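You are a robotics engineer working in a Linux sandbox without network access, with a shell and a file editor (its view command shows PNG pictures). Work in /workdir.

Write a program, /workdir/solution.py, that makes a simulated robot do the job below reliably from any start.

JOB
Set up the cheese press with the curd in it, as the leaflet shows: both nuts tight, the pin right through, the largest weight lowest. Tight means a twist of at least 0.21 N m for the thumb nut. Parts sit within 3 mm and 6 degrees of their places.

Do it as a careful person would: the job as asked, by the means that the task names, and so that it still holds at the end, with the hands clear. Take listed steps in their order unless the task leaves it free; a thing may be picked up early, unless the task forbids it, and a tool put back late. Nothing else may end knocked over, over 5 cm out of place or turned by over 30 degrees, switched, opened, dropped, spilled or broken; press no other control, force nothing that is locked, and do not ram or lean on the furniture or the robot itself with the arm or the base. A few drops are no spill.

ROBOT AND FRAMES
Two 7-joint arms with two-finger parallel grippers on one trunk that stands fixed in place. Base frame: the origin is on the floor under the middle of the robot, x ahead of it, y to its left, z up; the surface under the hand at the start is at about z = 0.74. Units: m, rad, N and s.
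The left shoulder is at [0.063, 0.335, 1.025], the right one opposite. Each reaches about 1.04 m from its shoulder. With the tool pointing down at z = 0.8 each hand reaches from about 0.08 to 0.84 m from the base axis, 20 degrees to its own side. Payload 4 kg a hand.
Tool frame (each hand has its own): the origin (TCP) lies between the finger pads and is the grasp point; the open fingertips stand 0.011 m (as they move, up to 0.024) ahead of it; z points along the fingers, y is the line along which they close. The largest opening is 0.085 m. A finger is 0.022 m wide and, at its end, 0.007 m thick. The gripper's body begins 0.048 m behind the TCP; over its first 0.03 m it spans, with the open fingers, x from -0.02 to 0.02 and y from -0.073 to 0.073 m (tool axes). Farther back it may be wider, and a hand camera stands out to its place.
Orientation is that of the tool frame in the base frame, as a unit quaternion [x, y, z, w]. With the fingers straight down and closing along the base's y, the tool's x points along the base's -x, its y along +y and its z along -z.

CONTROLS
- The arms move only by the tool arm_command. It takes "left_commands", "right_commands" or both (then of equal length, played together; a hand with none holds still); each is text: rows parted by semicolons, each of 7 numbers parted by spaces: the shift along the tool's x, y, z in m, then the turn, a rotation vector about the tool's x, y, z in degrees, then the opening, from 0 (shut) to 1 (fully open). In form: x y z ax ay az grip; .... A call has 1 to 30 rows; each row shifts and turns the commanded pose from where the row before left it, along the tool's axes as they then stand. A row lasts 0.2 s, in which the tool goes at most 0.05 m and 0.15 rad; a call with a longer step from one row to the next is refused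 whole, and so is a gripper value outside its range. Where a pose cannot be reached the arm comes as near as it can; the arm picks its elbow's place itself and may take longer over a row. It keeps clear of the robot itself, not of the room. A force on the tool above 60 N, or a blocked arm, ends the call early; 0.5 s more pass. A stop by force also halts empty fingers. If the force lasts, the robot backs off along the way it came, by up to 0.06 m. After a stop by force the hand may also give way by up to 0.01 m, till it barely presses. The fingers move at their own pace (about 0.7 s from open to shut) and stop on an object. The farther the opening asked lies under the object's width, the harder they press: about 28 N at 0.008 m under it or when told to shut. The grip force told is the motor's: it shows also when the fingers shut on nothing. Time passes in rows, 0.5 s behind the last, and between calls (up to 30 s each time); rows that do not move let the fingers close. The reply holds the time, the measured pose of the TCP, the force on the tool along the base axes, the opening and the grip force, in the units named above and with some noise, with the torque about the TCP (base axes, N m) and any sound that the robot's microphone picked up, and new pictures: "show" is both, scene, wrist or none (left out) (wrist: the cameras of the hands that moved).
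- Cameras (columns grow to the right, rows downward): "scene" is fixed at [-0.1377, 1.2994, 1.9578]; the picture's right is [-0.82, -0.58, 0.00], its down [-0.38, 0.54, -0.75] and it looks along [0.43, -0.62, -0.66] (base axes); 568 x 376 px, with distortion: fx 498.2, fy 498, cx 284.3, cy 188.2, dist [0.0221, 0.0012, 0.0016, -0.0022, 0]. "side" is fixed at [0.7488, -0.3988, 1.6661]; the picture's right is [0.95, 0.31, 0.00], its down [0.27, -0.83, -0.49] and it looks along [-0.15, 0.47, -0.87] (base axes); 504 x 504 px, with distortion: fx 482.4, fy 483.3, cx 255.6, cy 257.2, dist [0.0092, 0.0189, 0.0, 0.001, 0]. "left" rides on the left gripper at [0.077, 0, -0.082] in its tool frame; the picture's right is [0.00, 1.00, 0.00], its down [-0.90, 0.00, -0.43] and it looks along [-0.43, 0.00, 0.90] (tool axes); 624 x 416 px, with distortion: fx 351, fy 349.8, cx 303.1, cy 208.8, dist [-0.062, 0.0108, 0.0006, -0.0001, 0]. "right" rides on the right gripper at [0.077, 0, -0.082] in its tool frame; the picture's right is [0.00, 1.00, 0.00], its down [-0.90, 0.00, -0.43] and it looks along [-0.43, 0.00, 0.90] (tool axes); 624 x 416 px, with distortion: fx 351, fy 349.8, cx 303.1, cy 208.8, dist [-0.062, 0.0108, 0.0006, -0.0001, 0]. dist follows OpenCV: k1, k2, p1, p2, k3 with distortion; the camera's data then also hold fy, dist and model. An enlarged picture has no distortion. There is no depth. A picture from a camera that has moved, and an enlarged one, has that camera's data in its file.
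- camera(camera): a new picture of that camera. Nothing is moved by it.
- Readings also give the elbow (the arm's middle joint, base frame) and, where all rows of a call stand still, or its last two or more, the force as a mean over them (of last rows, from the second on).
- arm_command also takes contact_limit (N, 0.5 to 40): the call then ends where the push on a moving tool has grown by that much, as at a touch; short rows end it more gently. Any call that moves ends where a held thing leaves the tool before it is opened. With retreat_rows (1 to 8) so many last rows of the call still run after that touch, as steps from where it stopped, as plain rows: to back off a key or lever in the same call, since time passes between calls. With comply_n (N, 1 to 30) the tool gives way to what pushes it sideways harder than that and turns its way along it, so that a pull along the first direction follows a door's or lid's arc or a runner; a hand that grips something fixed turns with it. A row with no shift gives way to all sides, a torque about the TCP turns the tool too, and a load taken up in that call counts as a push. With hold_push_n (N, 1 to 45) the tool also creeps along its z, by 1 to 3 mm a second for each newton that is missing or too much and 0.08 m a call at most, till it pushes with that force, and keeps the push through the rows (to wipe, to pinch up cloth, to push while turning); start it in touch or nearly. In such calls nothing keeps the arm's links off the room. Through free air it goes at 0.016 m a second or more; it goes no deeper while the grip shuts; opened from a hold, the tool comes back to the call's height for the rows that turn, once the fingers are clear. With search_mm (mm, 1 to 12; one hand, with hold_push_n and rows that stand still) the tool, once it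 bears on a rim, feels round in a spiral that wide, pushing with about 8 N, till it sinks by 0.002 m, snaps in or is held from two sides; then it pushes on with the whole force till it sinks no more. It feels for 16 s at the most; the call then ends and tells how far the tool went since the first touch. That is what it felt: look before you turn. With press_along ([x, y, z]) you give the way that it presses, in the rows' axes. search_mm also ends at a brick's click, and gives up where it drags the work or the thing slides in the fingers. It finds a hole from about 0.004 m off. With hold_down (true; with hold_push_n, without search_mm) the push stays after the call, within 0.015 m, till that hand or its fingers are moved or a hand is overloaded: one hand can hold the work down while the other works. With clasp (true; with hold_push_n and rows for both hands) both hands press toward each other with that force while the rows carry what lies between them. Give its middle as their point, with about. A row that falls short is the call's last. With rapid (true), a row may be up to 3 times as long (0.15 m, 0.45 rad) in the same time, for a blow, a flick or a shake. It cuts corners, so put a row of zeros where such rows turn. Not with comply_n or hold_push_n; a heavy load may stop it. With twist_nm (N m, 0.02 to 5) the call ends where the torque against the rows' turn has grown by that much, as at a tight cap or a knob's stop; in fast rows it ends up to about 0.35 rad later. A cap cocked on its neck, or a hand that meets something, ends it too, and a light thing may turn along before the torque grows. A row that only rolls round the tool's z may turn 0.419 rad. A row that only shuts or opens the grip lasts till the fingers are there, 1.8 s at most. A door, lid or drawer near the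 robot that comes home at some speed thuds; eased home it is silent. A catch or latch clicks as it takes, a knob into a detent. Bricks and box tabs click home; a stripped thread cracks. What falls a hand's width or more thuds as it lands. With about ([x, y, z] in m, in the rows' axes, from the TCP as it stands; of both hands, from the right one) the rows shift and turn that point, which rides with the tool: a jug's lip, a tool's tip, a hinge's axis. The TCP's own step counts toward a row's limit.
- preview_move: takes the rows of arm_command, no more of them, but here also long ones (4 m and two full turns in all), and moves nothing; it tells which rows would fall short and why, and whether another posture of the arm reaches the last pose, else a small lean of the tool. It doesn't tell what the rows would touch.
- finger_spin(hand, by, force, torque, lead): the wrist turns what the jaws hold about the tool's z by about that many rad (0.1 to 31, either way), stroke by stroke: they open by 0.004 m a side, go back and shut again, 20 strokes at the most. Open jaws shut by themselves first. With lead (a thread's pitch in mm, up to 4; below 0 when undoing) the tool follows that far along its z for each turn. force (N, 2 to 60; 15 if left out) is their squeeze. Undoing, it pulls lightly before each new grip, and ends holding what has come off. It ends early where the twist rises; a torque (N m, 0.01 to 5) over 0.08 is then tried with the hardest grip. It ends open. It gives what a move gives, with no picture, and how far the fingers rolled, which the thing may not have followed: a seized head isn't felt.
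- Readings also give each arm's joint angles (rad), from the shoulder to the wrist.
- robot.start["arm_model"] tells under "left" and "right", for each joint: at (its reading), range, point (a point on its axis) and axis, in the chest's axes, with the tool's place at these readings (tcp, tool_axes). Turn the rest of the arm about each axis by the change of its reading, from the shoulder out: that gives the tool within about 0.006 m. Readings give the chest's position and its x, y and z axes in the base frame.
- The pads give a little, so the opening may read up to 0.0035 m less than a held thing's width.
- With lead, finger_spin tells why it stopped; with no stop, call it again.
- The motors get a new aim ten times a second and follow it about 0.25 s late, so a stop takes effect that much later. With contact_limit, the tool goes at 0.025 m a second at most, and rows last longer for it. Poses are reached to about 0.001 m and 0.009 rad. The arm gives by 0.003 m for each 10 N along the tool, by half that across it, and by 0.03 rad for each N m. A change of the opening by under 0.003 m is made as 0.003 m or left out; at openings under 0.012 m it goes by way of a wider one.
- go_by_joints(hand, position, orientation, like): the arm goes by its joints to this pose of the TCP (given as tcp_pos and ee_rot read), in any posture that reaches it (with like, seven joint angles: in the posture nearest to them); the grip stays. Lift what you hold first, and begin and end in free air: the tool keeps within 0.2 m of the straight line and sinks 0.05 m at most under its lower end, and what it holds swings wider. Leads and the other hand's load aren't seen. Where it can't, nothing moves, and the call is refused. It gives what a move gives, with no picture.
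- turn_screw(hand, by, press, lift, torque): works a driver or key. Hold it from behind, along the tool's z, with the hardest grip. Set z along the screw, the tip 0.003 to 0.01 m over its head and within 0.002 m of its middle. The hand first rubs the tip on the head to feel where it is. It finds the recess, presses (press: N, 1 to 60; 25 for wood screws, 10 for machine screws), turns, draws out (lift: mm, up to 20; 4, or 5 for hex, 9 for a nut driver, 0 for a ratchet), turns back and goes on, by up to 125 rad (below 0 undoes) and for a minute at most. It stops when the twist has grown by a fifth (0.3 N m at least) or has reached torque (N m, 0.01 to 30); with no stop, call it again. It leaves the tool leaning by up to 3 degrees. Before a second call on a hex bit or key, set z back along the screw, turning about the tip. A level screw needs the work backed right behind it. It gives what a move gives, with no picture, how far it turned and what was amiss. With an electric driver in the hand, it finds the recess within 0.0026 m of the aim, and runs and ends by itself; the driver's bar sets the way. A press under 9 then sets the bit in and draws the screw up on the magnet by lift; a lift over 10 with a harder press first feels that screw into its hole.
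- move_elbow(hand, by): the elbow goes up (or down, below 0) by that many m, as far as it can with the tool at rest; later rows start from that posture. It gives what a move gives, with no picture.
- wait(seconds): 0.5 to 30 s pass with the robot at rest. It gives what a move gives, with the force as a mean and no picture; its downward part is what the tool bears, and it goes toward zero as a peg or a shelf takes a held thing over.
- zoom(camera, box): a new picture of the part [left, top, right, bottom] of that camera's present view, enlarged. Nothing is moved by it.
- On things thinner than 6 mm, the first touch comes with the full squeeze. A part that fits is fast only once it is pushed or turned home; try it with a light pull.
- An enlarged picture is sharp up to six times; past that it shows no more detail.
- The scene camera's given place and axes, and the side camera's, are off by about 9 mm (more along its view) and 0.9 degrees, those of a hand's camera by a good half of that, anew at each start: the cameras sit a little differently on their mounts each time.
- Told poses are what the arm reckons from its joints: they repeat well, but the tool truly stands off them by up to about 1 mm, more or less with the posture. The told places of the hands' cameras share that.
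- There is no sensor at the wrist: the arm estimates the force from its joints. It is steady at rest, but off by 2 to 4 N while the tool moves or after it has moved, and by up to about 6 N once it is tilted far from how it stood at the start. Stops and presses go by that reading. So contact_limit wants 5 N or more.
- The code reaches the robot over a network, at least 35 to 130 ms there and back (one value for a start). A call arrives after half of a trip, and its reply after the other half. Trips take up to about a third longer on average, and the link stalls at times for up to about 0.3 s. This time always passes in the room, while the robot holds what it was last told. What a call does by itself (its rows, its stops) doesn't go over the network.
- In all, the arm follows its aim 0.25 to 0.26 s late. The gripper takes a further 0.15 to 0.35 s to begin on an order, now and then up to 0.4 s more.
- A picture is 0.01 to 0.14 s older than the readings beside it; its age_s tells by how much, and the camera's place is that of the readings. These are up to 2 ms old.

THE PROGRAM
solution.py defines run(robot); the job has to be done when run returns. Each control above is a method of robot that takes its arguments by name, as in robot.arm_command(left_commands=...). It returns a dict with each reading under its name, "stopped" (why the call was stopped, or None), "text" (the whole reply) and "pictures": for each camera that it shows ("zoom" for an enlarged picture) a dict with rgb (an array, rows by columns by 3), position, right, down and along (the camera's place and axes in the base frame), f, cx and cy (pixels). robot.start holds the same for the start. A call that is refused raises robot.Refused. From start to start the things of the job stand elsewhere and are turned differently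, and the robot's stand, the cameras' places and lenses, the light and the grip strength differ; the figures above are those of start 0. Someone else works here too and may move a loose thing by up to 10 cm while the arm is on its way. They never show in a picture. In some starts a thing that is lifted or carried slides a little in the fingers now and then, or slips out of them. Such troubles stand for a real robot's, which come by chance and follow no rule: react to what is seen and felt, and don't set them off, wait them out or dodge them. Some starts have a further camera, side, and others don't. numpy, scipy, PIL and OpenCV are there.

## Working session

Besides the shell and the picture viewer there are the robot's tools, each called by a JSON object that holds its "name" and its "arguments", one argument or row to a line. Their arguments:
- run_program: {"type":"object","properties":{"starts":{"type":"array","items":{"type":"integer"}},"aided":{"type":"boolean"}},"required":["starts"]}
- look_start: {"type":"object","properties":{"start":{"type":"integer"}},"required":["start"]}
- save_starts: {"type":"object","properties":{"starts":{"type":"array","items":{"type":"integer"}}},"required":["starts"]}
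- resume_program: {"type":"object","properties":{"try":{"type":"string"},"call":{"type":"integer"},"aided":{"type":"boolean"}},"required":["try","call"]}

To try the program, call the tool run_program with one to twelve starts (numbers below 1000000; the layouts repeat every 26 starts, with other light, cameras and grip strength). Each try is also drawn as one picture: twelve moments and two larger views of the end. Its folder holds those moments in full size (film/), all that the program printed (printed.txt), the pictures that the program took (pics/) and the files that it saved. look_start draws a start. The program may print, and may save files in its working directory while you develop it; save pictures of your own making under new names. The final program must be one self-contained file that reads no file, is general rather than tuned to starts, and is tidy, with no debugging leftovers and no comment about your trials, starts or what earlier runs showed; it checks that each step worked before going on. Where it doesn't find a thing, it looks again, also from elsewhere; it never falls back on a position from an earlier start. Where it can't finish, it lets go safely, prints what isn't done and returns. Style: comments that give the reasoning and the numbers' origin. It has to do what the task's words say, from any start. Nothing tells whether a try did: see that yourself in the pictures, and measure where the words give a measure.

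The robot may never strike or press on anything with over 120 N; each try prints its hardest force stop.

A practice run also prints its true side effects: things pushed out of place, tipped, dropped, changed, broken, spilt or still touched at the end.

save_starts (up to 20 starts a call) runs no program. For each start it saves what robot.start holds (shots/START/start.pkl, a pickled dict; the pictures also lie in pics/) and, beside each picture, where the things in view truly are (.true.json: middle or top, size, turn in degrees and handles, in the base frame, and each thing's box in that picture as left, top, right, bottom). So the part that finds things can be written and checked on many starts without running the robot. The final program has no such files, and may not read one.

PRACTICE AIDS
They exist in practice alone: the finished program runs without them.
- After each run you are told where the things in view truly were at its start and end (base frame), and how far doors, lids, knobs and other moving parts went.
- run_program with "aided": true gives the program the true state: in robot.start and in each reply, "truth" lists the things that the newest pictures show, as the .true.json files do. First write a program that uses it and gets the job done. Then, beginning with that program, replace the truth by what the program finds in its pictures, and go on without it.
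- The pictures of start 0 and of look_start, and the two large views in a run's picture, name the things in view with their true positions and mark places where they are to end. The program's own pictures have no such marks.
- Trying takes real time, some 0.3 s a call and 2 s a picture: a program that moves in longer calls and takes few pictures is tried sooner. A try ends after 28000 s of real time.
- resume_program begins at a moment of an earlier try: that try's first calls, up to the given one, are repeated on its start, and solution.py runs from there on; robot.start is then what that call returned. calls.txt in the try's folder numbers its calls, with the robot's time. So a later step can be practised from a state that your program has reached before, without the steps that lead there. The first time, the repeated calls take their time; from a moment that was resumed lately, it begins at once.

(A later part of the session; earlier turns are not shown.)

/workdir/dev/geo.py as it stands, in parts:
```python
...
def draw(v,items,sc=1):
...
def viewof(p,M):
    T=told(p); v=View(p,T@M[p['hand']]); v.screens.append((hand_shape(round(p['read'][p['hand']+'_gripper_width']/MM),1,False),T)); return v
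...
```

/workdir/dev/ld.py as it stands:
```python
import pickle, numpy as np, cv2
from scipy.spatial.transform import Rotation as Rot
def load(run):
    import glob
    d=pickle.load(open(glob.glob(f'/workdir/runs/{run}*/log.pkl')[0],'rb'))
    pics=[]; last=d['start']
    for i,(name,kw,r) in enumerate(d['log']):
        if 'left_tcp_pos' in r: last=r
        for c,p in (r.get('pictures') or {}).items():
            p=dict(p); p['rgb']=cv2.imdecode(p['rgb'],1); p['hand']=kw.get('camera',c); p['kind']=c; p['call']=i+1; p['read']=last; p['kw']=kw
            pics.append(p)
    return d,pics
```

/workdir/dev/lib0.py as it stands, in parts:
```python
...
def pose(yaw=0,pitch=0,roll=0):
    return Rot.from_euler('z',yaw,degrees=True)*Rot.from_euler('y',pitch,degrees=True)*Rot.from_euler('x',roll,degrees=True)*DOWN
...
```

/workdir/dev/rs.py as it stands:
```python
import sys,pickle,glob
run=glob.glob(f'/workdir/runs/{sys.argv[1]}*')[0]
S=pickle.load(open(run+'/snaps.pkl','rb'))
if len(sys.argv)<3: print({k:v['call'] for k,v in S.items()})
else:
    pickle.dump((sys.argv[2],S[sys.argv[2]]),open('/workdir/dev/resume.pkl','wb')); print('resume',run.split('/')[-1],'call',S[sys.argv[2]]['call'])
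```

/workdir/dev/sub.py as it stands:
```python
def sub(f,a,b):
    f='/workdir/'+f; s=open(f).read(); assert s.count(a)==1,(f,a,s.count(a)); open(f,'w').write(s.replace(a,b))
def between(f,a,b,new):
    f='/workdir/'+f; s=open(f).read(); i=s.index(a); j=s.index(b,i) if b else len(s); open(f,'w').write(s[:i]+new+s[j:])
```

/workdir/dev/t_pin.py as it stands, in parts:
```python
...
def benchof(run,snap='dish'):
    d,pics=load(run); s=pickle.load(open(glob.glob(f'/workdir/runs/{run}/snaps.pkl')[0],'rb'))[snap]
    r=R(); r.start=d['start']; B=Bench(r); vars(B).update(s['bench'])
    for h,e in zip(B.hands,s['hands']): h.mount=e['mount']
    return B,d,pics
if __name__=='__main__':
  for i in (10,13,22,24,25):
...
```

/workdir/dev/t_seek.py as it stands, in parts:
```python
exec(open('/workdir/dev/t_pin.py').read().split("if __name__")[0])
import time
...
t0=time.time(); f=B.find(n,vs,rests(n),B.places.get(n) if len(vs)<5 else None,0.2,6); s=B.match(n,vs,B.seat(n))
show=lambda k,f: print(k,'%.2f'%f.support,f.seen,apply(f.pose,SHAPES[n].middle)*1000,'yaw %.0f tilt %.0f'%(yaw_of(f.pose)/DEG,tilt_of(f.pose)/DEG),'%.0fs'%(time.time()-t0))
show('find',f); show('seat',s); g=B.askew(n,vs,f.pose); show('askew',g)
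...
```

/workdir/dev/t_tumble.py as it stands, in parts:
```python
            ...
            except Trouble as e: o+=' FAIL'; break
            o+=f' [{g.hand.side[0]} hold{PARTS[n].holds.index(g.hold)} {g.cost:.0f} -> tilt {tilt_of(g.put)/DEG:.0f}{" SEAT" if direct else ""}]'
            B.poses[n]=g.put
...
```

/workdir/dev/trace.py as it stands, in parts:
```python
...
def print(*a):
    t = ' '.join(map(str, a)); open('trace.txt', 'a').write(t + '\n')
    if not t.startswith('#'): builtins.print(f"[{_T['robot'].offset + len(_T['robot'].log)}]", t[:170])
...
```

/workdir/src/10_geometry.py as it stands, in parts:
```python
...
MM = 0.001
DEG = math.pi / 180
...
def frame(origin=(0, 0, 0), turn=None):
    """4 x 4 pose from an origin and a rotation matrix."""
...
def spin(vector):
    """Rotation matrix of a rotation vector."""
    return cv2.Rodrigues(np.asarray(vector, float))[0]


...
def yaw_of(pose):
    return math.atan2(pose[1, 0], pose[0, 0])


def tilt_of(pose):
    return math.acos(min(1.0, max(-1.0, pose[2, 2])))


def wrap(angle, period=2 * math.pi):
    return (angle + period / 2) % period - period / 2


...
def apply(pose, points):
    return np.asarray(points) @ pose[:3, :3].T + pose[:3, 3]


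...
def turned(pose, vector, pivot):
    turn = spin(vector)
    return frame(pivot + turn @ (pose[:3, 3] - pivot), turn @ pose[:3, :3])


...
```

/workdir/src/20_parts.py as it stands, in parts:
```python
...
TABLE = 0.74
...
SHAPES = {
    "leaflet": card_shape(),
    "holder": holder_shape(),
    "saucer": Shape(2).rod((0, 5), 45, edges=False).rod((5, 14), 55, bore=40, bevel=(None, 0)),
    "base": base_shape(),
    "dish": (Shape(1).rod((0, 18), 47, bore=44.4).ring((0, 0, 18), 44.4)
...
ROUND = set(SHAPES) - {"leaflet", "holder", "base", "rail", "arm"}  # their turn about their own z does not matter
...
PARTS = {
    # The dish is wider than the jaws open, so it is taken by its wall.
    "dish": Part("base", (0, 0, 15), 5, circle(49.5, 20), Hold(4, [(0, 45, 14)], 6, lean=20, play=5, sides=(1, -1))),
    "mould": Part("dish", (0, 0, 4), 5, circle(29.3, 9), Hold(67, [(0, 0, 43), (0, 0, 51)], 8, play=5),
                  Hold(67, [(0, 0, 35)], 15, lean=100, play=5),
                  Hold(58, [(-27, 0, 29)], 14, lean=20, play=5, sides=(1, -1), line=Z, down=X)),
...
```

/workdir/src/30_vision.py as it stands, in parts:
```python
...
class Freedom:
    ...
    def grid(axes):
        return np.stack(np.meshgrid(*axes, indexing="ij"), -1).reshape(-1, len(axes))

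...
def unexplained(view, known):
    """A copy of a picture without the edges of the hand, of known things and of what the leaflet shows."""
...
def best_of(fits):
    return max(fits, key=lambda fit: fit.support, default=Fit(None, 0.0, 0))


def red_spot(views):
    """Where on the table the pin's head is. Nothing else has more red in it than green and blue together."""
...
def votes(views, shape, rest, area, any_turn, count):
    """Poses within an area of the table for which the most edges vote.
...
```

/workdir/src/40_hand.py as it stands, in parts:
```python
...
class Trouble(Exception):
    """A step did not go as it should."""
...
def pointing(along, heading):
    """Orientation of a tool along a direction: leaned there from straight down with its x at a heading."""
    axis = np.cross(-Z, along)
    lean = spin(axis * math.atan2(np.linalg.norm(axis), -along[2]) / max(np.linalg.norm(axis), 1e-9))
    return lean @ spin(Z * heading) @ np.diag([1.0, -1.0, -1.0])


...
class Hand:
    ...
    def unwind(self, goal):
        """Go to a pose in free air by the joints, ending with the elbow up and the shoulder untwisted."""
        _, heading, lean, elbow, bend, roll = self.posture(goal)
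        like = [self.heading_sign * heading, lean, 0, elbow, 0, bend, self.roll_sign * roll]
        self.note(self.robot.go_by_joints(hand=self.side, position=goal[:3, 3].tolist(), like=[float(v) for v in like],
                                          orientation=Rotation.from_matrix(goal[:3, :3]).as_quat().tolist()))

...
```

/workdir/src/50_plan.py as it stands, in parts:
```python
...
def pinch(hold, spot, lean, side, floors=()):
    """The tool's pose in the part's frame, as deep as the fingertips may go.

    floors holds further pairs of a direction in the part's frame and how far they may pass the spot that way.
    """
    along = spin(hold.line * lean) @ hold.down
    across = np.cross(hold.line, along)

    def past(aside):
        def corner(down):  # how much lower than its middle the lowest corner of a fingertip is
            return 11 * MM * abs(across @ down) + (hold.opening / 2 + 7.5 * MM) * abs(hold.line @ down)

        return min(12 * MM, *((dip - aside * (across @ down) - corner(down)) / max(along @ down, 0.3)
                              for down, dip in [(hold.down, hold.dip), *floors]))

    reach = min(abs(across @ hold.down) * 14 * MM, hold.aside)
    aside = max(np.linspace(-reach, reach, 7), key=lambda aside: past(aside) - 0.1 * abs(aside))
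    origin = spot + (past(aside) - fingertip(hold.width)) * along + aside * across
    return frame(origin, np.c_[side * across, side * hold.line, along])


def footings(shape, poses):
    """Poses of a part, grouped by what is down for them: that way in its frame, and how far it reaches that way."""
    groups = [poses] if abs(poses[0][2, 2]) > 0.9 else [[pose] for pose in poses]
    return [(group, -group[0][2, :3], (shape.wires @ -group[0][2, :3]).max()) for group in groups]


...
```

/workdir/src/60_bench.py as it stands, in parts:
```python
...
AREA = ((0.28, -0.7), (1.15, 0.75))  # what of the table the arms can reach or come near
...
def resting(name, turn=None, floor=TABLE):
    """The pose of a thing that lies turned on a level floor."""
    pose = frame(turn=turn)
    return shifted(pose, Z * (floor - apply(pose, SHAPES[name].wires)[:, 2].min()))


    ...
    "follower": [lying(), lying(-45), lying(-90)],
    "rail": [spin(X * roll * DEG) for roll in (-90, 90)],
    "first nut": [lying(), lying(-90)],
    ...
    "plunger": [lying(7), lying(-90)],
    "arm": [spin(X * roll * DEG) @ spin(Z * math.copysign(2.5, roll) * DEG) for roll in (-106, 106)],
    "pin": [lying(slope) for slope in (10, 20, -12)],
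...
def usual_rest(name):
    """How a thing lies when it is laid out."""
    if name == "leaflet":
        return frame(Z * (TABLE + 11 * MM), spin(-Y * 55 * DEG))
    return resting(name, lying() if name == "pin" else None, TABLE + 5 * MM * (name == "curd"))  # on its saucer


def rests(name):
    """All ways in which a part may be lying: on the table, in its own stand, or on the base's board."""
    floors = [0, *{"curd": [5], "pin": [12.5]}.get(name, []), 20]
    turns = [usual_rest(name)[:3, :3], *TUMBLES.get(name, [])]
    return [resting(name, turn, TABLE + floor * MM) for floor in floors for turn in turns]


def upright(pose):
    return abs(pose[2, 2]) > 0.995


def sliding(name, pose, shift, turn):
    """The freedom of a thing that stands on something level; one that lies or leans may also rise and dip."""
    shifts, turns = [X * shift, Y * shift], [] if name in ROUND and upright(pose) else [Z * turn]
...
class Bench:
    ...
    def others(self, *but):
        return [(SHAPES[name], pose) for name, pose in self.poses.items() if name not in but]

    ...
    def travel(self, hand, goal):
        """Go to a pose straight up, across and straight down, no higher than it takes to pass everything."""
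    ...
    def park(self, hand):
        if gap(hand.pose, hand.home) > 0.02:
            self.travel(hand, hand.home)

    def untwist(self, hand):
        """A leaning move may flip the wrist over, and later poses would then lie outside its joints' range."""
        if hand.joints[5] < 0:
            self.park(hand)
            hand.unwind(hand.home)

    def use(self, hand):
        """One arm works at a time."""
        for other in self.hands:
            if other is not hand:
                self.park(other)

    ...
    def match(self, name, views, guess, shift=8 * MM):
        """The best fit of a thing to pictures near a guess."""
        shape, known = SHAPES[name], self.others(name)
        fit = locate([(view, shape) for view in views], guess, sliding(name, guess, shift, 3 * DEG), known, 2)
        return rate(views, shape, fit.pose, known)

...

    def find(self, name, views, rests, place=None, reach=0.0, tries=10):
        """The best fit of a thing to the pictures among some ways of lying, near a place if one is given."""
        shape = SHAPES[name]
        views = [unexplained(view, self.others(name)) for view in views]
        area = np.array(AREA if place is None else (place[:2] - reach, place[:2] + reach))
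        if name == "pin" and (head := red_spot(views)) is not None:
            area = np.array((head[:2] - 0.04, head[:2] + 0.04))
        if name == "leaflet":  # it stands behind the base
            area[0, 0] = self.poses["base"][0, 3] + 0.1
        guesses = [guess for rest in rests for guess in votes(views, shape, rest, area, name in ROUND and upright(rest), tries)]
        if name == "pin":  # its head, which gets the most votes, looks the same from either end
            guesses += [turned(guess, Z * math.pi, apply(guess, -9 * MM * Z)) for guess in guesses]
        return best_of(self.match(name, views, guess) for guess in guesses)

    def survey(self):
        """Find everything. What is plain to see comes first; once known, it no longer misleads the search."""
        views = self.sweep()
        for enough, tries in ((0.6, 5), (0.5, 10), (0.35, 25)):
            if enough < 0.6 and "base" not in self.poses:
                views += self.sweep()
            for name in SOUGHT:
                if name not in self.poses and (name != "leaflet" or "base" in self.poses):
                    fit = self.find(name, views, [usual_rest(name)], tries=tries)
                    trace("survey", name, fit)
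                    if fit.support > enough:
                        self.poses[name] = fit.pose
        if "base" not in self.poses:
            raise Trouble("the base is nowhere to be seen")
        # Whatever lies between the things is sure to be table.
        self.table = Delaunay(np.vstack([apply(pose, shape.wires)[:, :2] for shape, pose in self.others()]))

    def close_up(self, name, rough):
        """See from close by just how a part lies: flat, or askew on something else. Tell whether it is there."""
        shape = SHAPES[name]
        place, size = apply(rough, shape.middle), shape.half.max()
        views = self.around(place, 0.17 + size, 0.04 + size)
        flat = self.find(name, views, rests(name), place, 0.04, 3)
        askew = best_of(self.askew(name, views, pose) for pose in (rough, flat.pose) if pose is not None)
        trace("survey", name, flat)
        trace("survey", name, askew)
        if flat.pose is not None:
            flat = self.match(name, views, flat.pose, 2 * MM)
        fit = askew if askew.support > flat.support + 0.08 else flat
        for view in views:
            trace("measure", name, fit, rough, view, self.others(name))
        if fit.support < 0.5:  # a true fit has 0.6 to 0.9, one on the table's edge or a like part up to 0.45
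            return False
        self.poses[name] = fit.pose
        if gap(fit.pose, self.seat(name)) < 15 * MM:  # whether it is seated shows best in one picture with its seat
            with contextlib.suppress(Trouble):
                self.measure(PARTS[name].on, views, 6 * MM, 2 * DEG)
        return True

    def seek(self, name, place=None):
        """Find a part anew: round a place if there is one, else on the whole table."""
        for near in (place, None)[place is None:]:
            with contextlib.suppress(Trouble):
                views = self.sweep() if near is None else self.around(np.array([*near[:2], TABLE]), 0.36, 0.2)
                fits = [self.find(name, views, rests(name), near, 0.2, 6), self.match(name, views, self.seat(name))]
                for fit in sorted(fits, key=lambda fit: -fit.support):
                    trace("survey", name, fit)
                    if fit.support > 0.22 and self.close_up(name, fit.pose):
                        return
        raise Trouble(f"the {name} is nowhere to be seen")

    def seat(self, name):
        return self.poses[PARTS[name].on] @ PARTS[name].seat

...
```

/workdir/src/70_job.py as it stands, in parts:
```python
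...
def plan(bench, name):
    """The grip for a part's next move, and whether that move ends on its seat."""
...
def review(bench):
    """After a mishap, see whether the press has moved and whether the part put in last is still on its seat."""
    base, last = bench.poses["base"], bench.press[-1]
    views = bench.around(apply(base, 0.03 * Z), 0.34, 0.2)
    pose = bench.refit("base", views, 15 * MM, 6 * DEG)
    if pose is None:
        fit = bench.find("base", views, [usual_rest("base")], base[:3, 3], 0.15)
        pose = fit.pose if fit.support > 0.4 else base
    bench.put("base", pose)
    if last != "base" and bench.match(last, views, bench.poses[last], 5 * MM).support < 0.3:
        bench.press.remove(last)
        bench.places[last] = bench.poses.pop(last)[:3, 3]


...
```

{"name": "run_program", "arguments": {
  "starts": [3,7,17,22]
}}

```text
start 3: the program ran to its end; ended at 544 s after 229 calls; force stops 0; side effects: none; picture: runs/037_start3/film.png
truly, at the start (base frame, m): cheese press base middle [0.72, 0.11, 0.812], turned -103.0 degrees; whey dish middle [0.514, 0.46, 0.749], turned -84.0 degrees; cheese mould middle [0.622, 0.492, 0.769], turned 75.0 degrees; round of curd middle [0.772, 0.369, 0.766], turned -94.0 degrees; wooden follower middle [0.724, 0.499, 0.754], turned 137.0 degrees; head rail middle [0.523, 0.078, 0.772], turned -90.0 degrees; press plunger middle [0.486, -0.341, 0.771], turned -100.0 degrees; press arm middle [0.58, 0.097, 0.769], turned -90.0 degrees; pivot pin middle [0.709, -0.213, 0.747], turned 90.0 degrees; large iron weight middle [0.616, -0.234, 0.746], turned 119.0 degrees; middle iron weight middle [0.651, -0.105, 0.746], turned 26.0 degrees; small iron weight middle [0.524,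 -0.246, 0.746], turned 49.0 degrees; thumb nut middle [0.547, 0.306, 0.747], turned 124.0 degrees; thumb nut middle [0.583, -0.116, 0.747], turned 15.0 degrees; curd saucer middle [0.772, 0.369, 0.747], turned -94.0 degrees
truly, at the end (base frame, m): cheese press base middle [0.72, 0.11, 0.812], turned -103.0 degrees; whey dish middle [0.724, 0.128, 0.764], turned -116.0 degrees; cheese mould middle [0.724, 0.128, 0.788], turned 47.0 degrees; round of curd middle [0.725, 0.127, 0.785], turned -136.0 degrees; wooden follower middle [0.699, 0.387, 0.761], turned 134.0 degrees; head rail middle [0.523, 0.078, 0.772], turned -90.0 degrees; press plunger middle [0.486, -0.341, 0.771], turned -100.0 degrees; press arm middle [0.58, 0.097, 0.769], turned -90.0 degrees; pivot pin middle [0.709, -0.213, 0.747], turned 90.0 degrees; large iron weight middle [0.616, -0.234, 0.746], turned 119.0 degrees; middle iron weight middle [0.651, -0.105, 0.746], turned 26.0 degrees; small iron weight middle [0.524, -0.246, 0.746], turned 49.0 degrees; thumb nut middle [0.547, 0.306, 0.747], turned 124.0 degrees; thumb nut middle [0.583, -0.116, 0.747], turned 15.0 degrees; curd saucer middle [0.772, 0.369, 0.747], turned -94.0 degrees; leaflet middle [0.962, 0.041, 0.873], turned -81.0 degrees
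[93] SABOTAGE follower [0.69 0.34 0.79]
[94] the left hand lost what it held; looking again
[115] neither hand can get at the follower; looking again
[133] neither hand can get at the follower; looking again
[151] neither hand can get at the follower; looking again
[169] neither hand can get at the follower; looking again
[187] neither hand can get at the follower; looking again
[205] neither hand can get at the follower; looking again
[223] neither hand can get at the follower; looking again
[229] GAVE UP the follower could not be put in

start 7: the program ran to its end; ended at 639 s after 291 calls; force stops 0; side effects: none; picture: runs/037_start7/film.png
truly, at the start (base frame, m): cheese press base middle [0.708, 0.038, 0.812], turned 90.0 degrees; whey dish middle [0.612, 0.281, 0.749], turned -69.0 degrees; cheese mould middle [0.495, 0.436, 0.769], turned -126.0 degrees; round of curd middle [0.766, 0.281, 0.766], turned -92.0 degrees; wooden follower middle [0.854, 0.411, 0.754], turned 27.0 degrees; head rail middle [0.466, 0.041, 0.772], turned 82.0 degrees; press plunger middle [0.584, 0.057, 0.771], turned -98.0 degrees; press arm middle [0.53, 0.047, 0.769], turned -90.0 degrees; pivot pin middle [0.635, -0.217, 0.747], turned 98.0 degrees; large iron weight middle [0.638, -0.395, 0.746], turned -129.0 degrees; middle iron weight middle [0.596, -0.115, 0.746], turned -3.0 degrees; small iron weight middle [0.469, -0.131, 0.746], turned -8.0 degrees; thumb nut middle [0.474, 0.224, 0.747], turned 100.0 degrees; thumb nut middle [0.404, -0.209, 0.747], turned -33.0 degrees; pin holder middle [0.702, -0.21, 0.753], turned -90.0 degrees
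truly, at the end (base frame, m): cheese press base middle [0.708, 0.038, 0.812], turned 90.0 degrees; whey dish middle [0.708, 0.019, 0.764], turned -87.0 degrees; cheese mould middle [0.709, 0.018, 0.788], turned -171.0 degrees; round of curd middle [0.711, 0.019, 0.785], turned -108.0 degrees; wooden follower middle [0.777, 0.281, 0.761], turned 5.0 degrees; head rail middle [0.466, 0.041, 0.772], turned 82.0 degrees; press plunger middle [0.584, 0.057, 0.771], turned -98.0 degrees; press arm middle [0.53, 0.047, 0.769], turned -90.0 degrees; pivot pin middle [0.635, -0.217, 0.747], turned 98.0 degrees; large iron weight middle [0.638, -0.395, 0.746], turned -129.0 degrees; middle iron weight middle [0.596, -0.115, 0.746], turned -3.0 degrees; small iron weight middle [0.469, -0.131, 0.746], turned -8.0 degrees; thumb nut middle [0.474, 0.224, 0.747], turned 100.0 degrees; thumb nut middle [0.404, -0.209, 0.747], turned -33.0 degrees; curd saucer middle [0.765, 0.281, 0.747], turned -92.0 degrees; leaflet middle [0.952, 0.067, 0.873], turned -87.0 degrees
[35] SABOTAGE dish [0.65 0.23 0.8 ]
[36] the left hand lost what it held; looking again
[85] SABOTAGE mould [0.51 0.39 0.79]
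[86] the left hand lost what it held; looking again
[155] SABOTAGE follower [0.76 0.25 0.79]
[156] the left hand lost what it held; looking again
[177] neither hand can get at the follower; looking again
[195] neither hand can get at the follower; looking again
[213] neither hand can get at the follower; looking again
[231] neither hand can get at the follower; looking again
[249] neither hand can get at the follower; looking again
[267] neither hand can get at the follower; looking again
[285] neither hand can get at the follower; looking again
[291] GAVE UP the follower could not be put in

start 17: the program ran to its end; ended at 901 s after 447 calls; force stops 0; side effects: none; picture: runs/037_start17/film.png
truly, at the start (base frame, m): cheese press base middle [0.728, -0.056, 0.812], turned -82.0 degrees; whey dish middle [0.63, 0.207, 0.749], turned -99.0 degrees; cheese mould middle [0.563, 0.4, 0.769], turned -151.0 degrees; round of curd middle [0.781, 0.251, 0.766], turned -98.0 degrees; wooden follower middle [0.837, 0.397, 0.754], turned -174.0 degrees; head rail middle [0.503, 0.076, 0.772], turned -85.0 degrees; press plunger middle [0.531, -0.27, 0.771], turned -30.0 degrees; press arm middle [0.605, -0.062, 0.769], turned -89.0 degrees; pivot pin middle [0.766, -0.345, 0.753], turned 164.0 degrees; large iron weight middle [0.637, -0.466, 0.746], turned 89.0 degrees; middle iron weight middle [0.668, -0.322, 0.746], turned -155.0 degrees; small iron weight middle [0.518, -0.401, 0.746], turned -35.0 degrees; thumb nut middle [0.583, 0.122, 0.747], turned -88.0 degrees; thumb nut middle [0.491, -0.174, 0.747], turned -36.0 degrees; pin holder middle [0.795, -0.299, 0.753], turned -97.0 degrees
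truly, at the end (base frame, m): 
[36] SABOTAGE dish [0.76 0.1  0.89]
[37] the left hand lost what it held; looking again
[92] SABOTAGE mould [0.61 0.19 0.8 ]
[93] the left hand lost what it held; looking again
[218] SABOTAGE rail [0.55 0.06 0.81]
[219] the left hand lost what it held; looking again
[270] SABOTAGE first nut [0.64 0.09 0.93]
[271] the left hand lost what it held; looking again
[301] the fingers did not close on the first nut; looking again
[311] it found no way there; nothing moved; looking again
[339] the fingers did not close on the first nut; looking again
[369] the fingers did not close on the first nut; looking again
[401] the fingers did not close on the first nut; looking again
[431] the fingers did not close on the first nut; looking again
[441] it found no way there; nothing moved; looking again
[447] GAVE UP the first nut could not be put in

start 22: the program ran to its end; ended at 1091 s after 486 calls; force stops 0; side effects: none; picture: runs/037_start22/film.png
truly, at the start (base frame, m): cheese press base middle [0.717, 0.105, 0.812], turned -62.0 degrees; whey dish middle [0.527, 0.494, 0.749], turned -96.0 degrees; cheese mould middle [0.663, 0.55, 0.769], turned -75.0 degrees; round of curd middle [0.753, 0.363, 0.766], turned -109.0 degrees; wooden follower middle [0.865, 0.492, 0.754], turned 111.0 degrees; head rail middle [0.487, 0.232, 0.772], turned -82.0 degrees; press plunger middle [0.49, 0.061, 0.771], turned 108.0 degrees; press arm middle [0.553, 0.218, 0.769], turned 91.0 degrees; pivot pin middle [0.819, -0.212, 0.747], turned 9.0 degrees; large iron weight middle [0.639, -0.278, 0.746], turned 113.0 degrees; middle iron weight middle [0.642, -0.119, 0.746], turned 94.0 degrees; small iron weight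 middle [0.535, -0.254, 0.746], turned -104.0 degrees; thumb nut middle [0.635, 0.417, 0.747], turned 60.0 degrees; thumb nut middle [0.483, -0.131, 0.747], turned 30.0 degrees; curd saucer middle [0.753, 0.363, 0.747], turned -109.0 degrees
truly, at the end (base frame, m): cheese press base middle [0.717, 0.105, 0.812], turned -62.0 degrees; whey dish middle [0.708, 0.123, 0.764], turned -127.0 degrees; cheese mould middle [0.708, 0.123, 0.788], turned -116.0 degrees; round of curd middle [0.709, 0.122, 0.785], turned -125.0 degrees; wooden follower middle [0.707, 0.123, 0.82], turned 70.0 degrees; head rail middle [0.613, 0.138, 0.779], turned -70.0 degrees; press plunger middle [0.49, 0.061, 0.771], turned 108.0 degrees; press arm middle [0.553, 0.218, 0.769], turned 91.0 degrees; pivot pin middle [0.819, -0.212, 0.747], turned 9.0 degrees; large iron weight middle [0.639, -0.278, 0.746], turned 113.0 degrees; middle iron weight middle [0.642, -0.119, 0.746], turned 94.0 degrees; small iron weight middle [0.535, -0.254, 0.746], turned -104.0 degrees; thumb nut middle [0.635, 0.417, 0.747], turned 60.0 degrees; thumb nut middle [0.483, -0.131, 0.747], turned 30.0 degrees; curd saucer middle [0.753, 0.363, 0.747], turned -109.0 degrees; leaflet middle [1.003, 0.143, 0.873], turned -86.0 degrees
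[47] the mould is not where it was; looking again
[74] SABOTAGE mould [0.67 0.14 0.93]
[75] the left hand lost what it held; looking again
[145] SABOTAGE follower [0.72 0.26 0.86]
[146] the left hand lost what it held; looking again
[194] SABOTAGE rail [0.58 0.15 0.82]
[195] the left hand lost what it held; looking again
[225] the left hand lost what it held; looking again
[269] the rail is nowhere to be seen; looking again
[311] the rail is nowhere to be seen; looking again
[353] the rail is nowhere to be seen; looking again
[395] the rail is nowhere to be seen; looking again
[437] the rail is nowhere to be seen; looking again
[479] the rail is nowhere to be seen; looking again
[486] GAVE UP the rail could not be put in
```

```bash
cd /workdir; for r in 037_start3 037_start7 037_start17 037_start22; do echo == $r; python dev/rs.py $r; done; grep -E "survey|plan|shut|^[^#]" runs/037_start17/trace.txt | awk '{n=substr($1,2)+0; if (n>268 && n<345 ) print}' | cut -c1-150;  grep -E "survey" runs/037_start22/trace.txt | awk '{n=substr($1,2)+0; if (n>225 && n<315 ) print}' | cut -c1-150; grep -E "survey" runs/037_start3/trace.txt | awk '{n=substr($1,2)+0; if (n>95 && n<120 ) print}'; python - <<'P'
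import sys; sys.path.insert(0,'dev')
from ld import *
ims=[]
for run,a,b in (('037_start3',110,115),('037_start17',286,302),('037_start22',235,250)):
    d,pics=load(run)
    ps=[p for p in pics if a<=p['call']<=b]; print([p['call'] for p in ps])
    ims+=[p['rgb'][:,:,::-1] for p in (ps[0],ps[len(ps)//2],ps[-1])]
ims=[cv2.resize(i,(480,320)) for i in ims]
cv2.imwrite('dev/v.png',np.vstack([np.hstack(ims[i:i+3]) for i in (0,3,6)]))
P
```

```text
== 037_start3
{'dish': 25, 'mould': 45, 'curd': 63, 'follower': 84, 'follower+': 103, 'follower++': 121, 'follower+++': 139, 'follower++++': 157, 'follower+++++': 175, 'follower++++++': 193, 'follower+++++++': 211}
== 037_start7
{'dish': 25, 'dish+': 45, 'mould': 76, 'mould+': 95, 'curd': 127, 'follower': 146, 'follower+': 165, 'follower++': 183, 'follower+++': 201, 'follower++++': 219, 'follower+++++': 237, 'follower++++++': 255, 'follower+++++++': 273}
== 037_start17
{'dish': 25, 'dish+': 47, 'mould': 81, 'mould+': 103, 'curd': 162, 'follower': 186, 'rail': 209, 'rail+': 229, 'first nut': 261, 'first nut+': 281, 'first nut++': 310, 'first nut+++': 317, 'first nut++++': 348, 'first nut+++++': 378, 'first nut++++++': 410, 'first nut+++++++': 440}
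== 037_start22
{'dish': 25, 'mould': 44, 'mould+': 53, 'mould++': 84, 'curd': 116, 'follower': 135, 'follower+': 155, 'rail': 185, 'rail+': 204, 'rail++': 234, 'rail+++': 276, 'rail++++': 318, 'rail+++++': 360, 'rail++++++': 402, 'rail+++++++': 444}
#288 survey first nut: 0.72 979 [655.7 129.7 740.0] yaw 0 tilt 0
#294 survey first nut: 0.65 888 [656.5 130.5 754.0] yaw 180 tilt 180
#294 survey first nut: 0.70 890 [656.4 130.3 755.4] yaw 180 tilt 180
#294 plan first nut: left relay cost 14.8 lean 38 take [466.4 46.6 64.6] put [644.4 78.7 61.5]
#301 shut first nut: t 578 off [-0.6 0.4 -0.0] [-0.1 0.0 -0.3] F [0.4 0.8 -4.0] w 15.1 sq 0 
#325 survey first nut: 0.62 979 [655.5 129.0 740.0] yaw 0 tilt 0
#331 survey first nut: 0.66 888 [656.5 129.4 754.0] yaw 180 tilt 180
#331 survey first nut: 0.71 889 [656.2 129.2 755.3] yaw 180 tilt 180
#331 plan first nut: left relay cost 14.8 lean 38 take [466.5 46.5 64.5] put [644.4 78.7 61.5]
#339 shut first nut: t 656 off [0.0 -0.5 -0.0] [-0.1 -0.0 0.4] F [0.2 0.0 -3.4] w 15.1 sq 0 
#240 survey rail: 0.41 2371 [580.1 96.2 779.3] yaw -70 tilt 88
#246 survey rail: 0.35 1867 [578.2 95.7 750.2] yaw -70 tilt 99
#246 survey rail: 0.37 1852 [577.9 96.6 750.2] yaw -70 tilt 99
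#246 survey rail: 0.06 1306 [712.2 118.4 855.0] yaw -60 tilt 0
#263 survey rail: 0.34 1901 [428.2 -122.9 734.1] yaw -90 tilt 66
#269 survey rail: 0.34 2103 [437.4 -86.4 790.7] yaw 91 tilt 96
#269 survey rail: 0.34 2115 [437.4 -82.2 790.8] yaw 91 tilt 96
#269 survey rail: 0.14 1719 [707.4 131.3 855.0] yaw -62 tilt 0
#282 survey rail: 0.39 2372 [576.5 105.6 776.9] yaw -70 tilt 89
#288 survey rail: 0.30 2342 [609.9 106.8 740.0] yaw -70 tilt 0
#288 survey rail: 0.48 2320 [610.2 107.0 752.7] yaw -70 tilt 7
#288 survey rail: 0.07 1304 [712.0 118.1 855.0] yaw -61 tilt 0
#305 survey rail: 0.51 1469 [444.8 -168.7 772.9] yaw -90 tilt 68
#311 survey rail: 0.35 2367 [420.9 -145.8 768.7] yaw 91 tilt 96
#311 survey rail: 0.37 2345 [420.4 -141.8 765.6] yaw 91 tilt 96
#311 survey rail: 0.13 1872 [713.3 122.7 855.0] yaw -62 tilt 0
#109 survey follower: 0.60 894 [697.1 386.7 764.0] yaw 157 tilt 148
#115 survey follower: 0.36 859 [696.6 385.7 762.3] yaw 171 tilt 149
#115 survey follower: 0.88 751 [699.5 385.7 760.1] yaw 171 tilt 164
[111, 113, 115]
[286, 288, 290, 292, 294, 297, 299]
[236, 238, 240, 242, 244, 246, 248, 250]
```

View /workdir/dev/v.png

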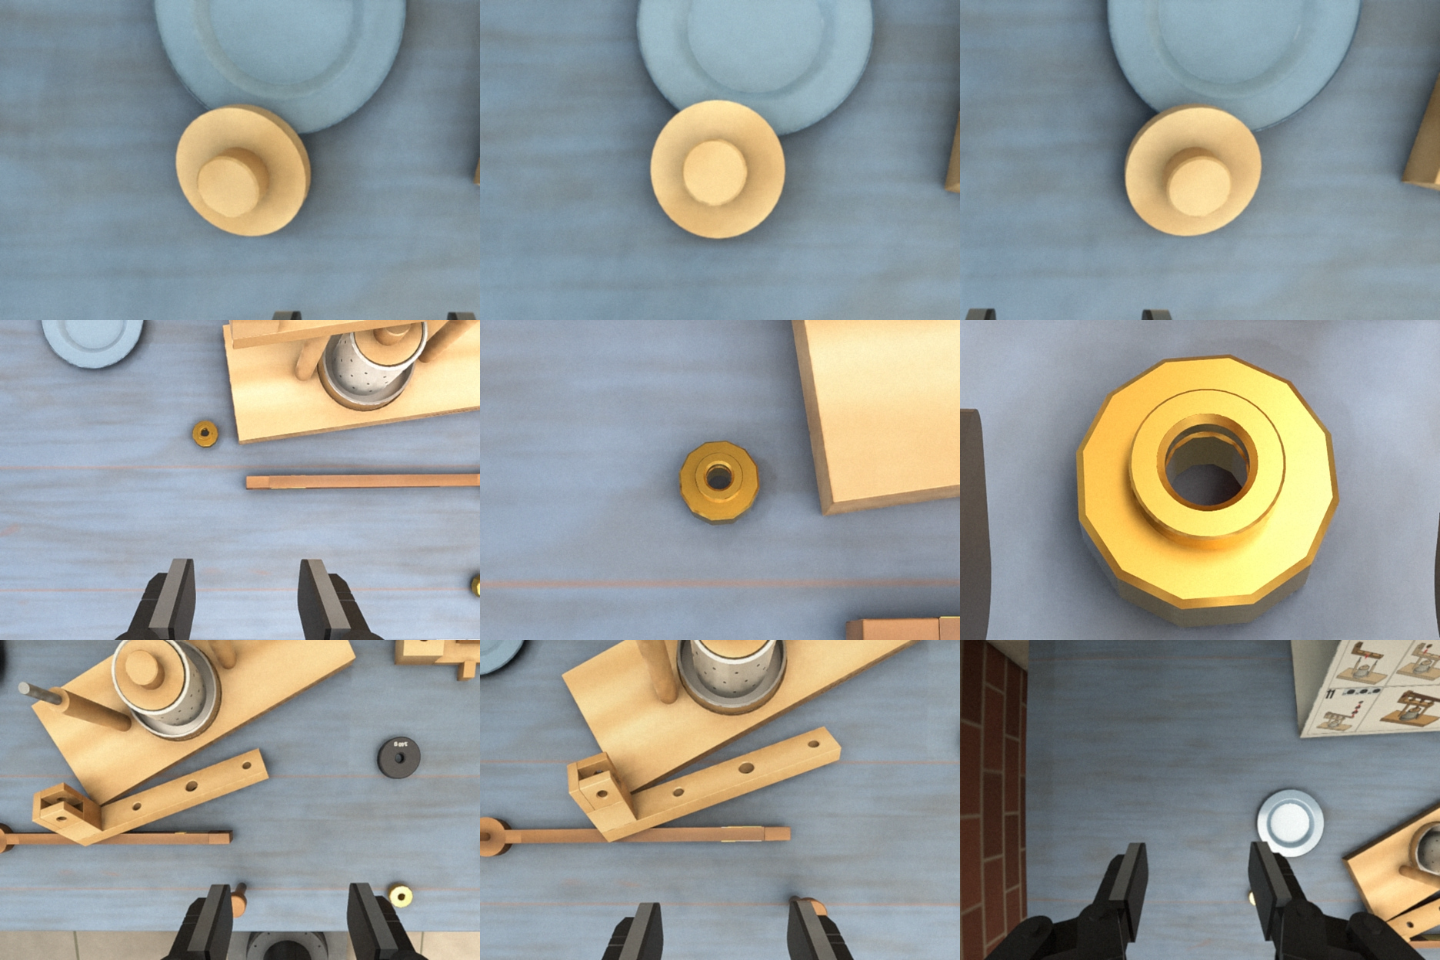

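```bash
cd /workdir; python - <<'P'
exec(open('dev/sub.py').read())
between('src/60_bench.py','    def find(','    def survey(','''    def find(self, name, views, ways, place=None, reach=0.0, tries=10):
        """For each way of lying, given as some poses, a thing's best fit to pictures; near a place if there is one."""
        views = [unexplained(view, self.others(name)) for view in views]
        area = np.array(AREA if place is None else (place[:2] - reach, place[:2] + reach))
        if name == "pin" and (head := red_spot(views)) is not None:
            area = np.array((head[:2] - 0.04, head[:2] + 0.04))
        if name == "leaflet":  # it stands behind the base
            area[0, 0] = self.poses["base"][0, 3] + 0.1
        fits = []
        for way in ways:
            guesses = [guess for rest in way
                       for guess in votes(views, SHAPES[name], rest, area, name in ROUND and upright(rest), tries)]
            if name == "pin":  # its head, which gets the most votes, looks the same from either end
                guesses += [turned(guess, Z * math.pi, apply(guess, -9 * MM * Z)) for guess in guesses]
            fits += [best_of(self.match(name, views, guess) for guess in guesses)] if guesses else []
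        return fits

''')
sub('src/60_bench.py','''fit = self.find(name, views, [usual_rest(name)], tries=tries)''','''fit = best_of(self.find(name, views, [[usual_rest(name)]], tries=tries))''')
sub('src/70_job.py','''fit = bench.find("base", views, [usual_rest("base")], base[:3, 3], 0.15)''','''fit = best_of(bench.find("base", views, [[usual_rest("base")]], base[:3, 3], 0.15))''')
between('src/60_bench.py','        flat = self.find(name, views, rests(name), place','        for view in views:\n            trace("measure"','''        flat = [self.match(name, views, fit.pose, 2 * MM) for fit in self.find(name, views, rests(name), place, 0.04, 3)]
        askew = [self.askew(name, views, pose) for pose in (rough, *(fit.pose for fit in flat))]
        for fit in flat + askew:
            trace("survey", name, fit)
        # More freedom always fits a little better. A wrong pose that hides a part of the outline may fit as well as
        # the true one, so what counts is the length that lies on edges beyond the third that does so by chance.
        fit = max([*flat, *(fit._replace(support=fit.support - 0.08) for fit in askew)],
                  key=lambda fit: fit.seen * (fit.support - 0.33))
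''')
sub('src/60_bench.py','''        if fit.support < 0.5:  # a true fit has 0.6 to 0.9, one on the table's edge or a like part up to 0.45
''','''        if fit.support < 0.45:  # a true fit has 0.55 to 0.9, one on the table's edge or on a like part up to 0.4
''')
sub('src/60_bench.py','''                fits = [self.find(name, views, rests(name), near, 0.2, 6), self.match(name, views, self.seat(name))]
''','''                fits = [best_of(self.find(name, views, rests(name), near, 0.2, 6)), self.match(name, views, self.seat(name))]
''')
sub('src/60_bench.py','''    return [resting(name, turn, TABLE + floor * MM) for floor in floors for turn in turns]''','''    return [[resting(name, turn, TABLE + floor * MM) for floor in floors] for turn in turns]''')
sub('src/60_bench.py','''for roll in (-90, 90)],''','''for roll in (-90, -45, 45, 90)],''')
sub('src/60_bench.py','''for roll in (-106, 106)],''','''for roll in (-106, -50, 50, 106)],''')
sub('src/60_bench.py','''        if hand.joints[5] < 0:
            self.park(hand)
            hand.unwind(hand.home)
''','''        if hand.joints[5] < 0:
            self.use(hand)
            # With the tool nearly in line with the forearm, high over the table, it hardly swings in flipping back.
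            straight = frame(hand.shoulder + (0.64, 0, 0.1), pointing(spin(Y * 40 * DEG) @ X, 0))
            with contextlib.suppress(Trouble, self.robot.Refused):
                self.travel(hand, straight)
                hand.unwind(straight)
''')
sub('src/50_plan.py','''                              for down, dip in [(hold.down, hold.dip), *floors]))
''','''                              for down, dip in floors))
''')
sub('src/50_plan.py','''    across = np.cross(hold.line, along)
''','''    across = np.cross(hold.line, along)
    if along @ hold.down > 0.3:
        floors = [(hold.down, hold.dip), *floors]
''')
sub('src/50_plan.py','''groups = [poses] if abs(poses[0][2, 2]) > 0.9 else''','''groups = [poses] if upright(poses[0]) else''')
sub('src/60_bench.py','''def upright(pose):
    return abs(pose[2, 2]) > 0.995


''','')
sub('src/10_geometry.py','''def wrap(''','''def upright(pose):
    """Whether a thing's z is within about 5 degrees of the vertical, either way up."""
    return abs(pose[2, 2]) > 0.995


def wrap(''')
P
cat > dev/t_cu.py <<'P'
exec(open('/workdir/dev/t_pin.py').read().split("if __name__")[0])
import time
run,snap,a=sys.argv[1],sys.argv[2],int(sys.argv[3]); n=snap.rstrip('+')
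B,d,pics=benchof(run,snap); M={h.side:h.mount for h in B.hands}
ps=[p for p in pics if p['call']>a]; vs=[viewof(p,M) for p in ps[:6]]; print([p['call'] for p in ps[:6]])
sets=[vs[:3],vs[3:]]; B.around=lambda *a: sets.pop(0); t0=time.time()
def sw(): raise Trouble('sweep')
B.sweep=sw
def trace(k,n,f,*a):
    if k=='survey': print('  %.2f'%f.support,f.seen,apply(f.pose,SHAPES[n].middle)*1000,'yaw %.0f tilt %.0f'%(yaw_of(f.pose)/DEG,tilt_of(f.pose)/DEG),'%.0fs'%(time.time()-t0))
B.seek(n,B.places[n]); P=B.poses[n]; print('chosen',apply(P,SHAPES[n].middle)*1000,'tilt %.0f'%(tilt_of(P)/DEG))
grid([draw(v,[(SHAPES[n],P,B.others(n))]) for v in vs[3:]],3,sc=.8); o=''
for k in range(4):
    try: g,direct=plan(B,n)
    except Trouble as e: o+=' FAIL'; break
    o+=f' [{g.hand.side[0]} hold{PARTS[n].holds.index(g.hold)} {g.cost:.0f} -> tilt {tilt_of(g.put)/DEG:.0f}{" SEAT" if direct else ""}]'; B.poses[n]=g.put
    if direct: break
print(o,'%.0fs'%(time.time()-t0))
P
dev/b; (python dev/t_cu.py 037_start3 follower+ 103; python dev/t_cu.py 037_start7 follower+ 165) > /tmp/a.txt 2>&1 & (python dev/t_cu.py 037_start22 rail++ 234; python dev/t_cu.py 037_start17 'first nut+' 281) > /tmp/b.txt 2>&1; wait; cat /tmp/a.txt /tmp/b.txt
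```

```text
1933 solution.py
[105, 107, 109, 111, 113, 115]
  0.59 894 [704.03 383.96 752.11] yaw 157 tilt 148 11s
  0.28 1357 [700.52 384.78 754.  ] yaw 0 tilt 0 22s
  0.13 1102 [711.67 381.29 756.54] yaw 162 tilt 98 22s
  0.76 754 [703.56 384.65 747.02] yaw 169 tilt 161 22s
  0.31 826 [698.51 386.34 754.  ] yaw 180 tilt 180 22s
  0.88 751 [703.46 384.61 746.83] yaw 158 tilt 163 22s
  0.80 1410 [698.97 385.85 762.08] yaw 1 tilt 17 22s
  0.75 755 [703.63 384.6  747.15] yaw 159 tilt 161 22s
  0.87 752 [703.47 384.62 746.84] yaw 169 tilt 163 22s
  0.88 751 [703.47 384.62 746.8 ] yaw -179 tilt 163 22s
chosen [698.97 385.85 762.08] tilt 17
 [l hold0 1 -> tilt 0 SEAT] 26s
[167, 169, 171, 173, 175, 177]
  0.53 871 [777.02 281.77 754.  ] yaw 180 tilt 180 12s
  0.27 1205 [777.36 281.68 754.  ] yaw 0 tilt 0 22s
  0.13 1209 [749.23 263.6  764.62] yaw -135 tilt 88 22s
  0.20 903 [774.48 283.12 767.25] yaw -89 tilt 139 22s
  0.35 830 [777.15 281.71 754.  ] yaw 180 tilt 180 22s
  0.81 781 [778.27 281.49 746.9 ] yaw -180 tilt 174 22s
  0.76 1462 [776.68 281.54 762.86] yaw 0 tilt 6 22s
  0.13 1200 [749.22 263.63 763.49] yaw -135 tilt 88 22s
  0.60 730 [778.72 282.5  745.93] yaw -88 tilt 172 22s
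  0.81 778 [778.34 281.51 746.81] yaw -180 tilt 174 22s
chosen [776.68 281.54 762.86] tilt 6
 [l hold0 1 -> tilt 0 SEAT] 23s
[236, 238, 240, 242, 244, 246]
  0.65 2510 [613.85 138.34 781.88] yaw -70 tilt 35 26s
  0.32 2396 [600.26 132.72 772.5 ] yaw -69 tilt 0 51s
  0.34 1904 [596.51 139.11 745.58] yaw -70 tilt 99 51s
  0.62 2483 [613.65 138.34 782.2 ] yaw -70 tilt 35 51s
  0.36 2483 [613.77 139.54 781.89] yaw 110 tilt 37 51s
  0.35 1755 [643.74 114.73 740.49] yaw 110 tilt 92 51s
  0.73 2442 [613.51 138.35 780.33] yaw -70 tilt 35 51s
  0.48 2391 [596.93 132.   784.37] yaw -70 tilt 7 51s
  0.35 1897 [596.73 138.51 746.19] yaw -70 tilt 99 51s
  0.73 2442 [613.52 138.36 780.32] yaw -70 tilt 35 51s
  0.38 2482 [614.07 138.49 781.27] yaw 110 tilt 36 51s
  0.36 1765 [643.5 115.4 740.1] yaw 110 tilt 92 51s
chosen [613.51 138.35 780.33] tilt 35
 [l hold1 3 -> tilt 0] [l hold0 0 -> tilt 0 SEAT] 54s
[284, 286, 288, 290, 292, 294]
  0.72 979 [655.72 129.75 747.  ] yaw 0 tilt 0 7s
  0.47 966 [656.16 129.82 747.  ] yaw 0 tilt 0 13s
  0.20 966 [656.43 131.13 746.93] yaw 87 tilt 82 13s
  0.65 888 [656.51 130.53 747.  ] yaw 180 tilt 180 13s
  0.67 968 [656.41 130.36 744.03] yaw 0 tilt 1 13s
  0.67 968 [656.42 130.36 744.03] yaw -0 tilt 1 13s
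  0.51 968 [656.66 130.04 743.  ] yaw 88 tilt 9 13s
  0.70 890 [656.4  130.32 748.34] yaw -180 tilt 178 13s
chosen [656.51 130.53 747.  ] tilt 180
 [l hold1 15 -> tilt 90] [l hold0 14 -> tilt 0 SEAT] 17s
```

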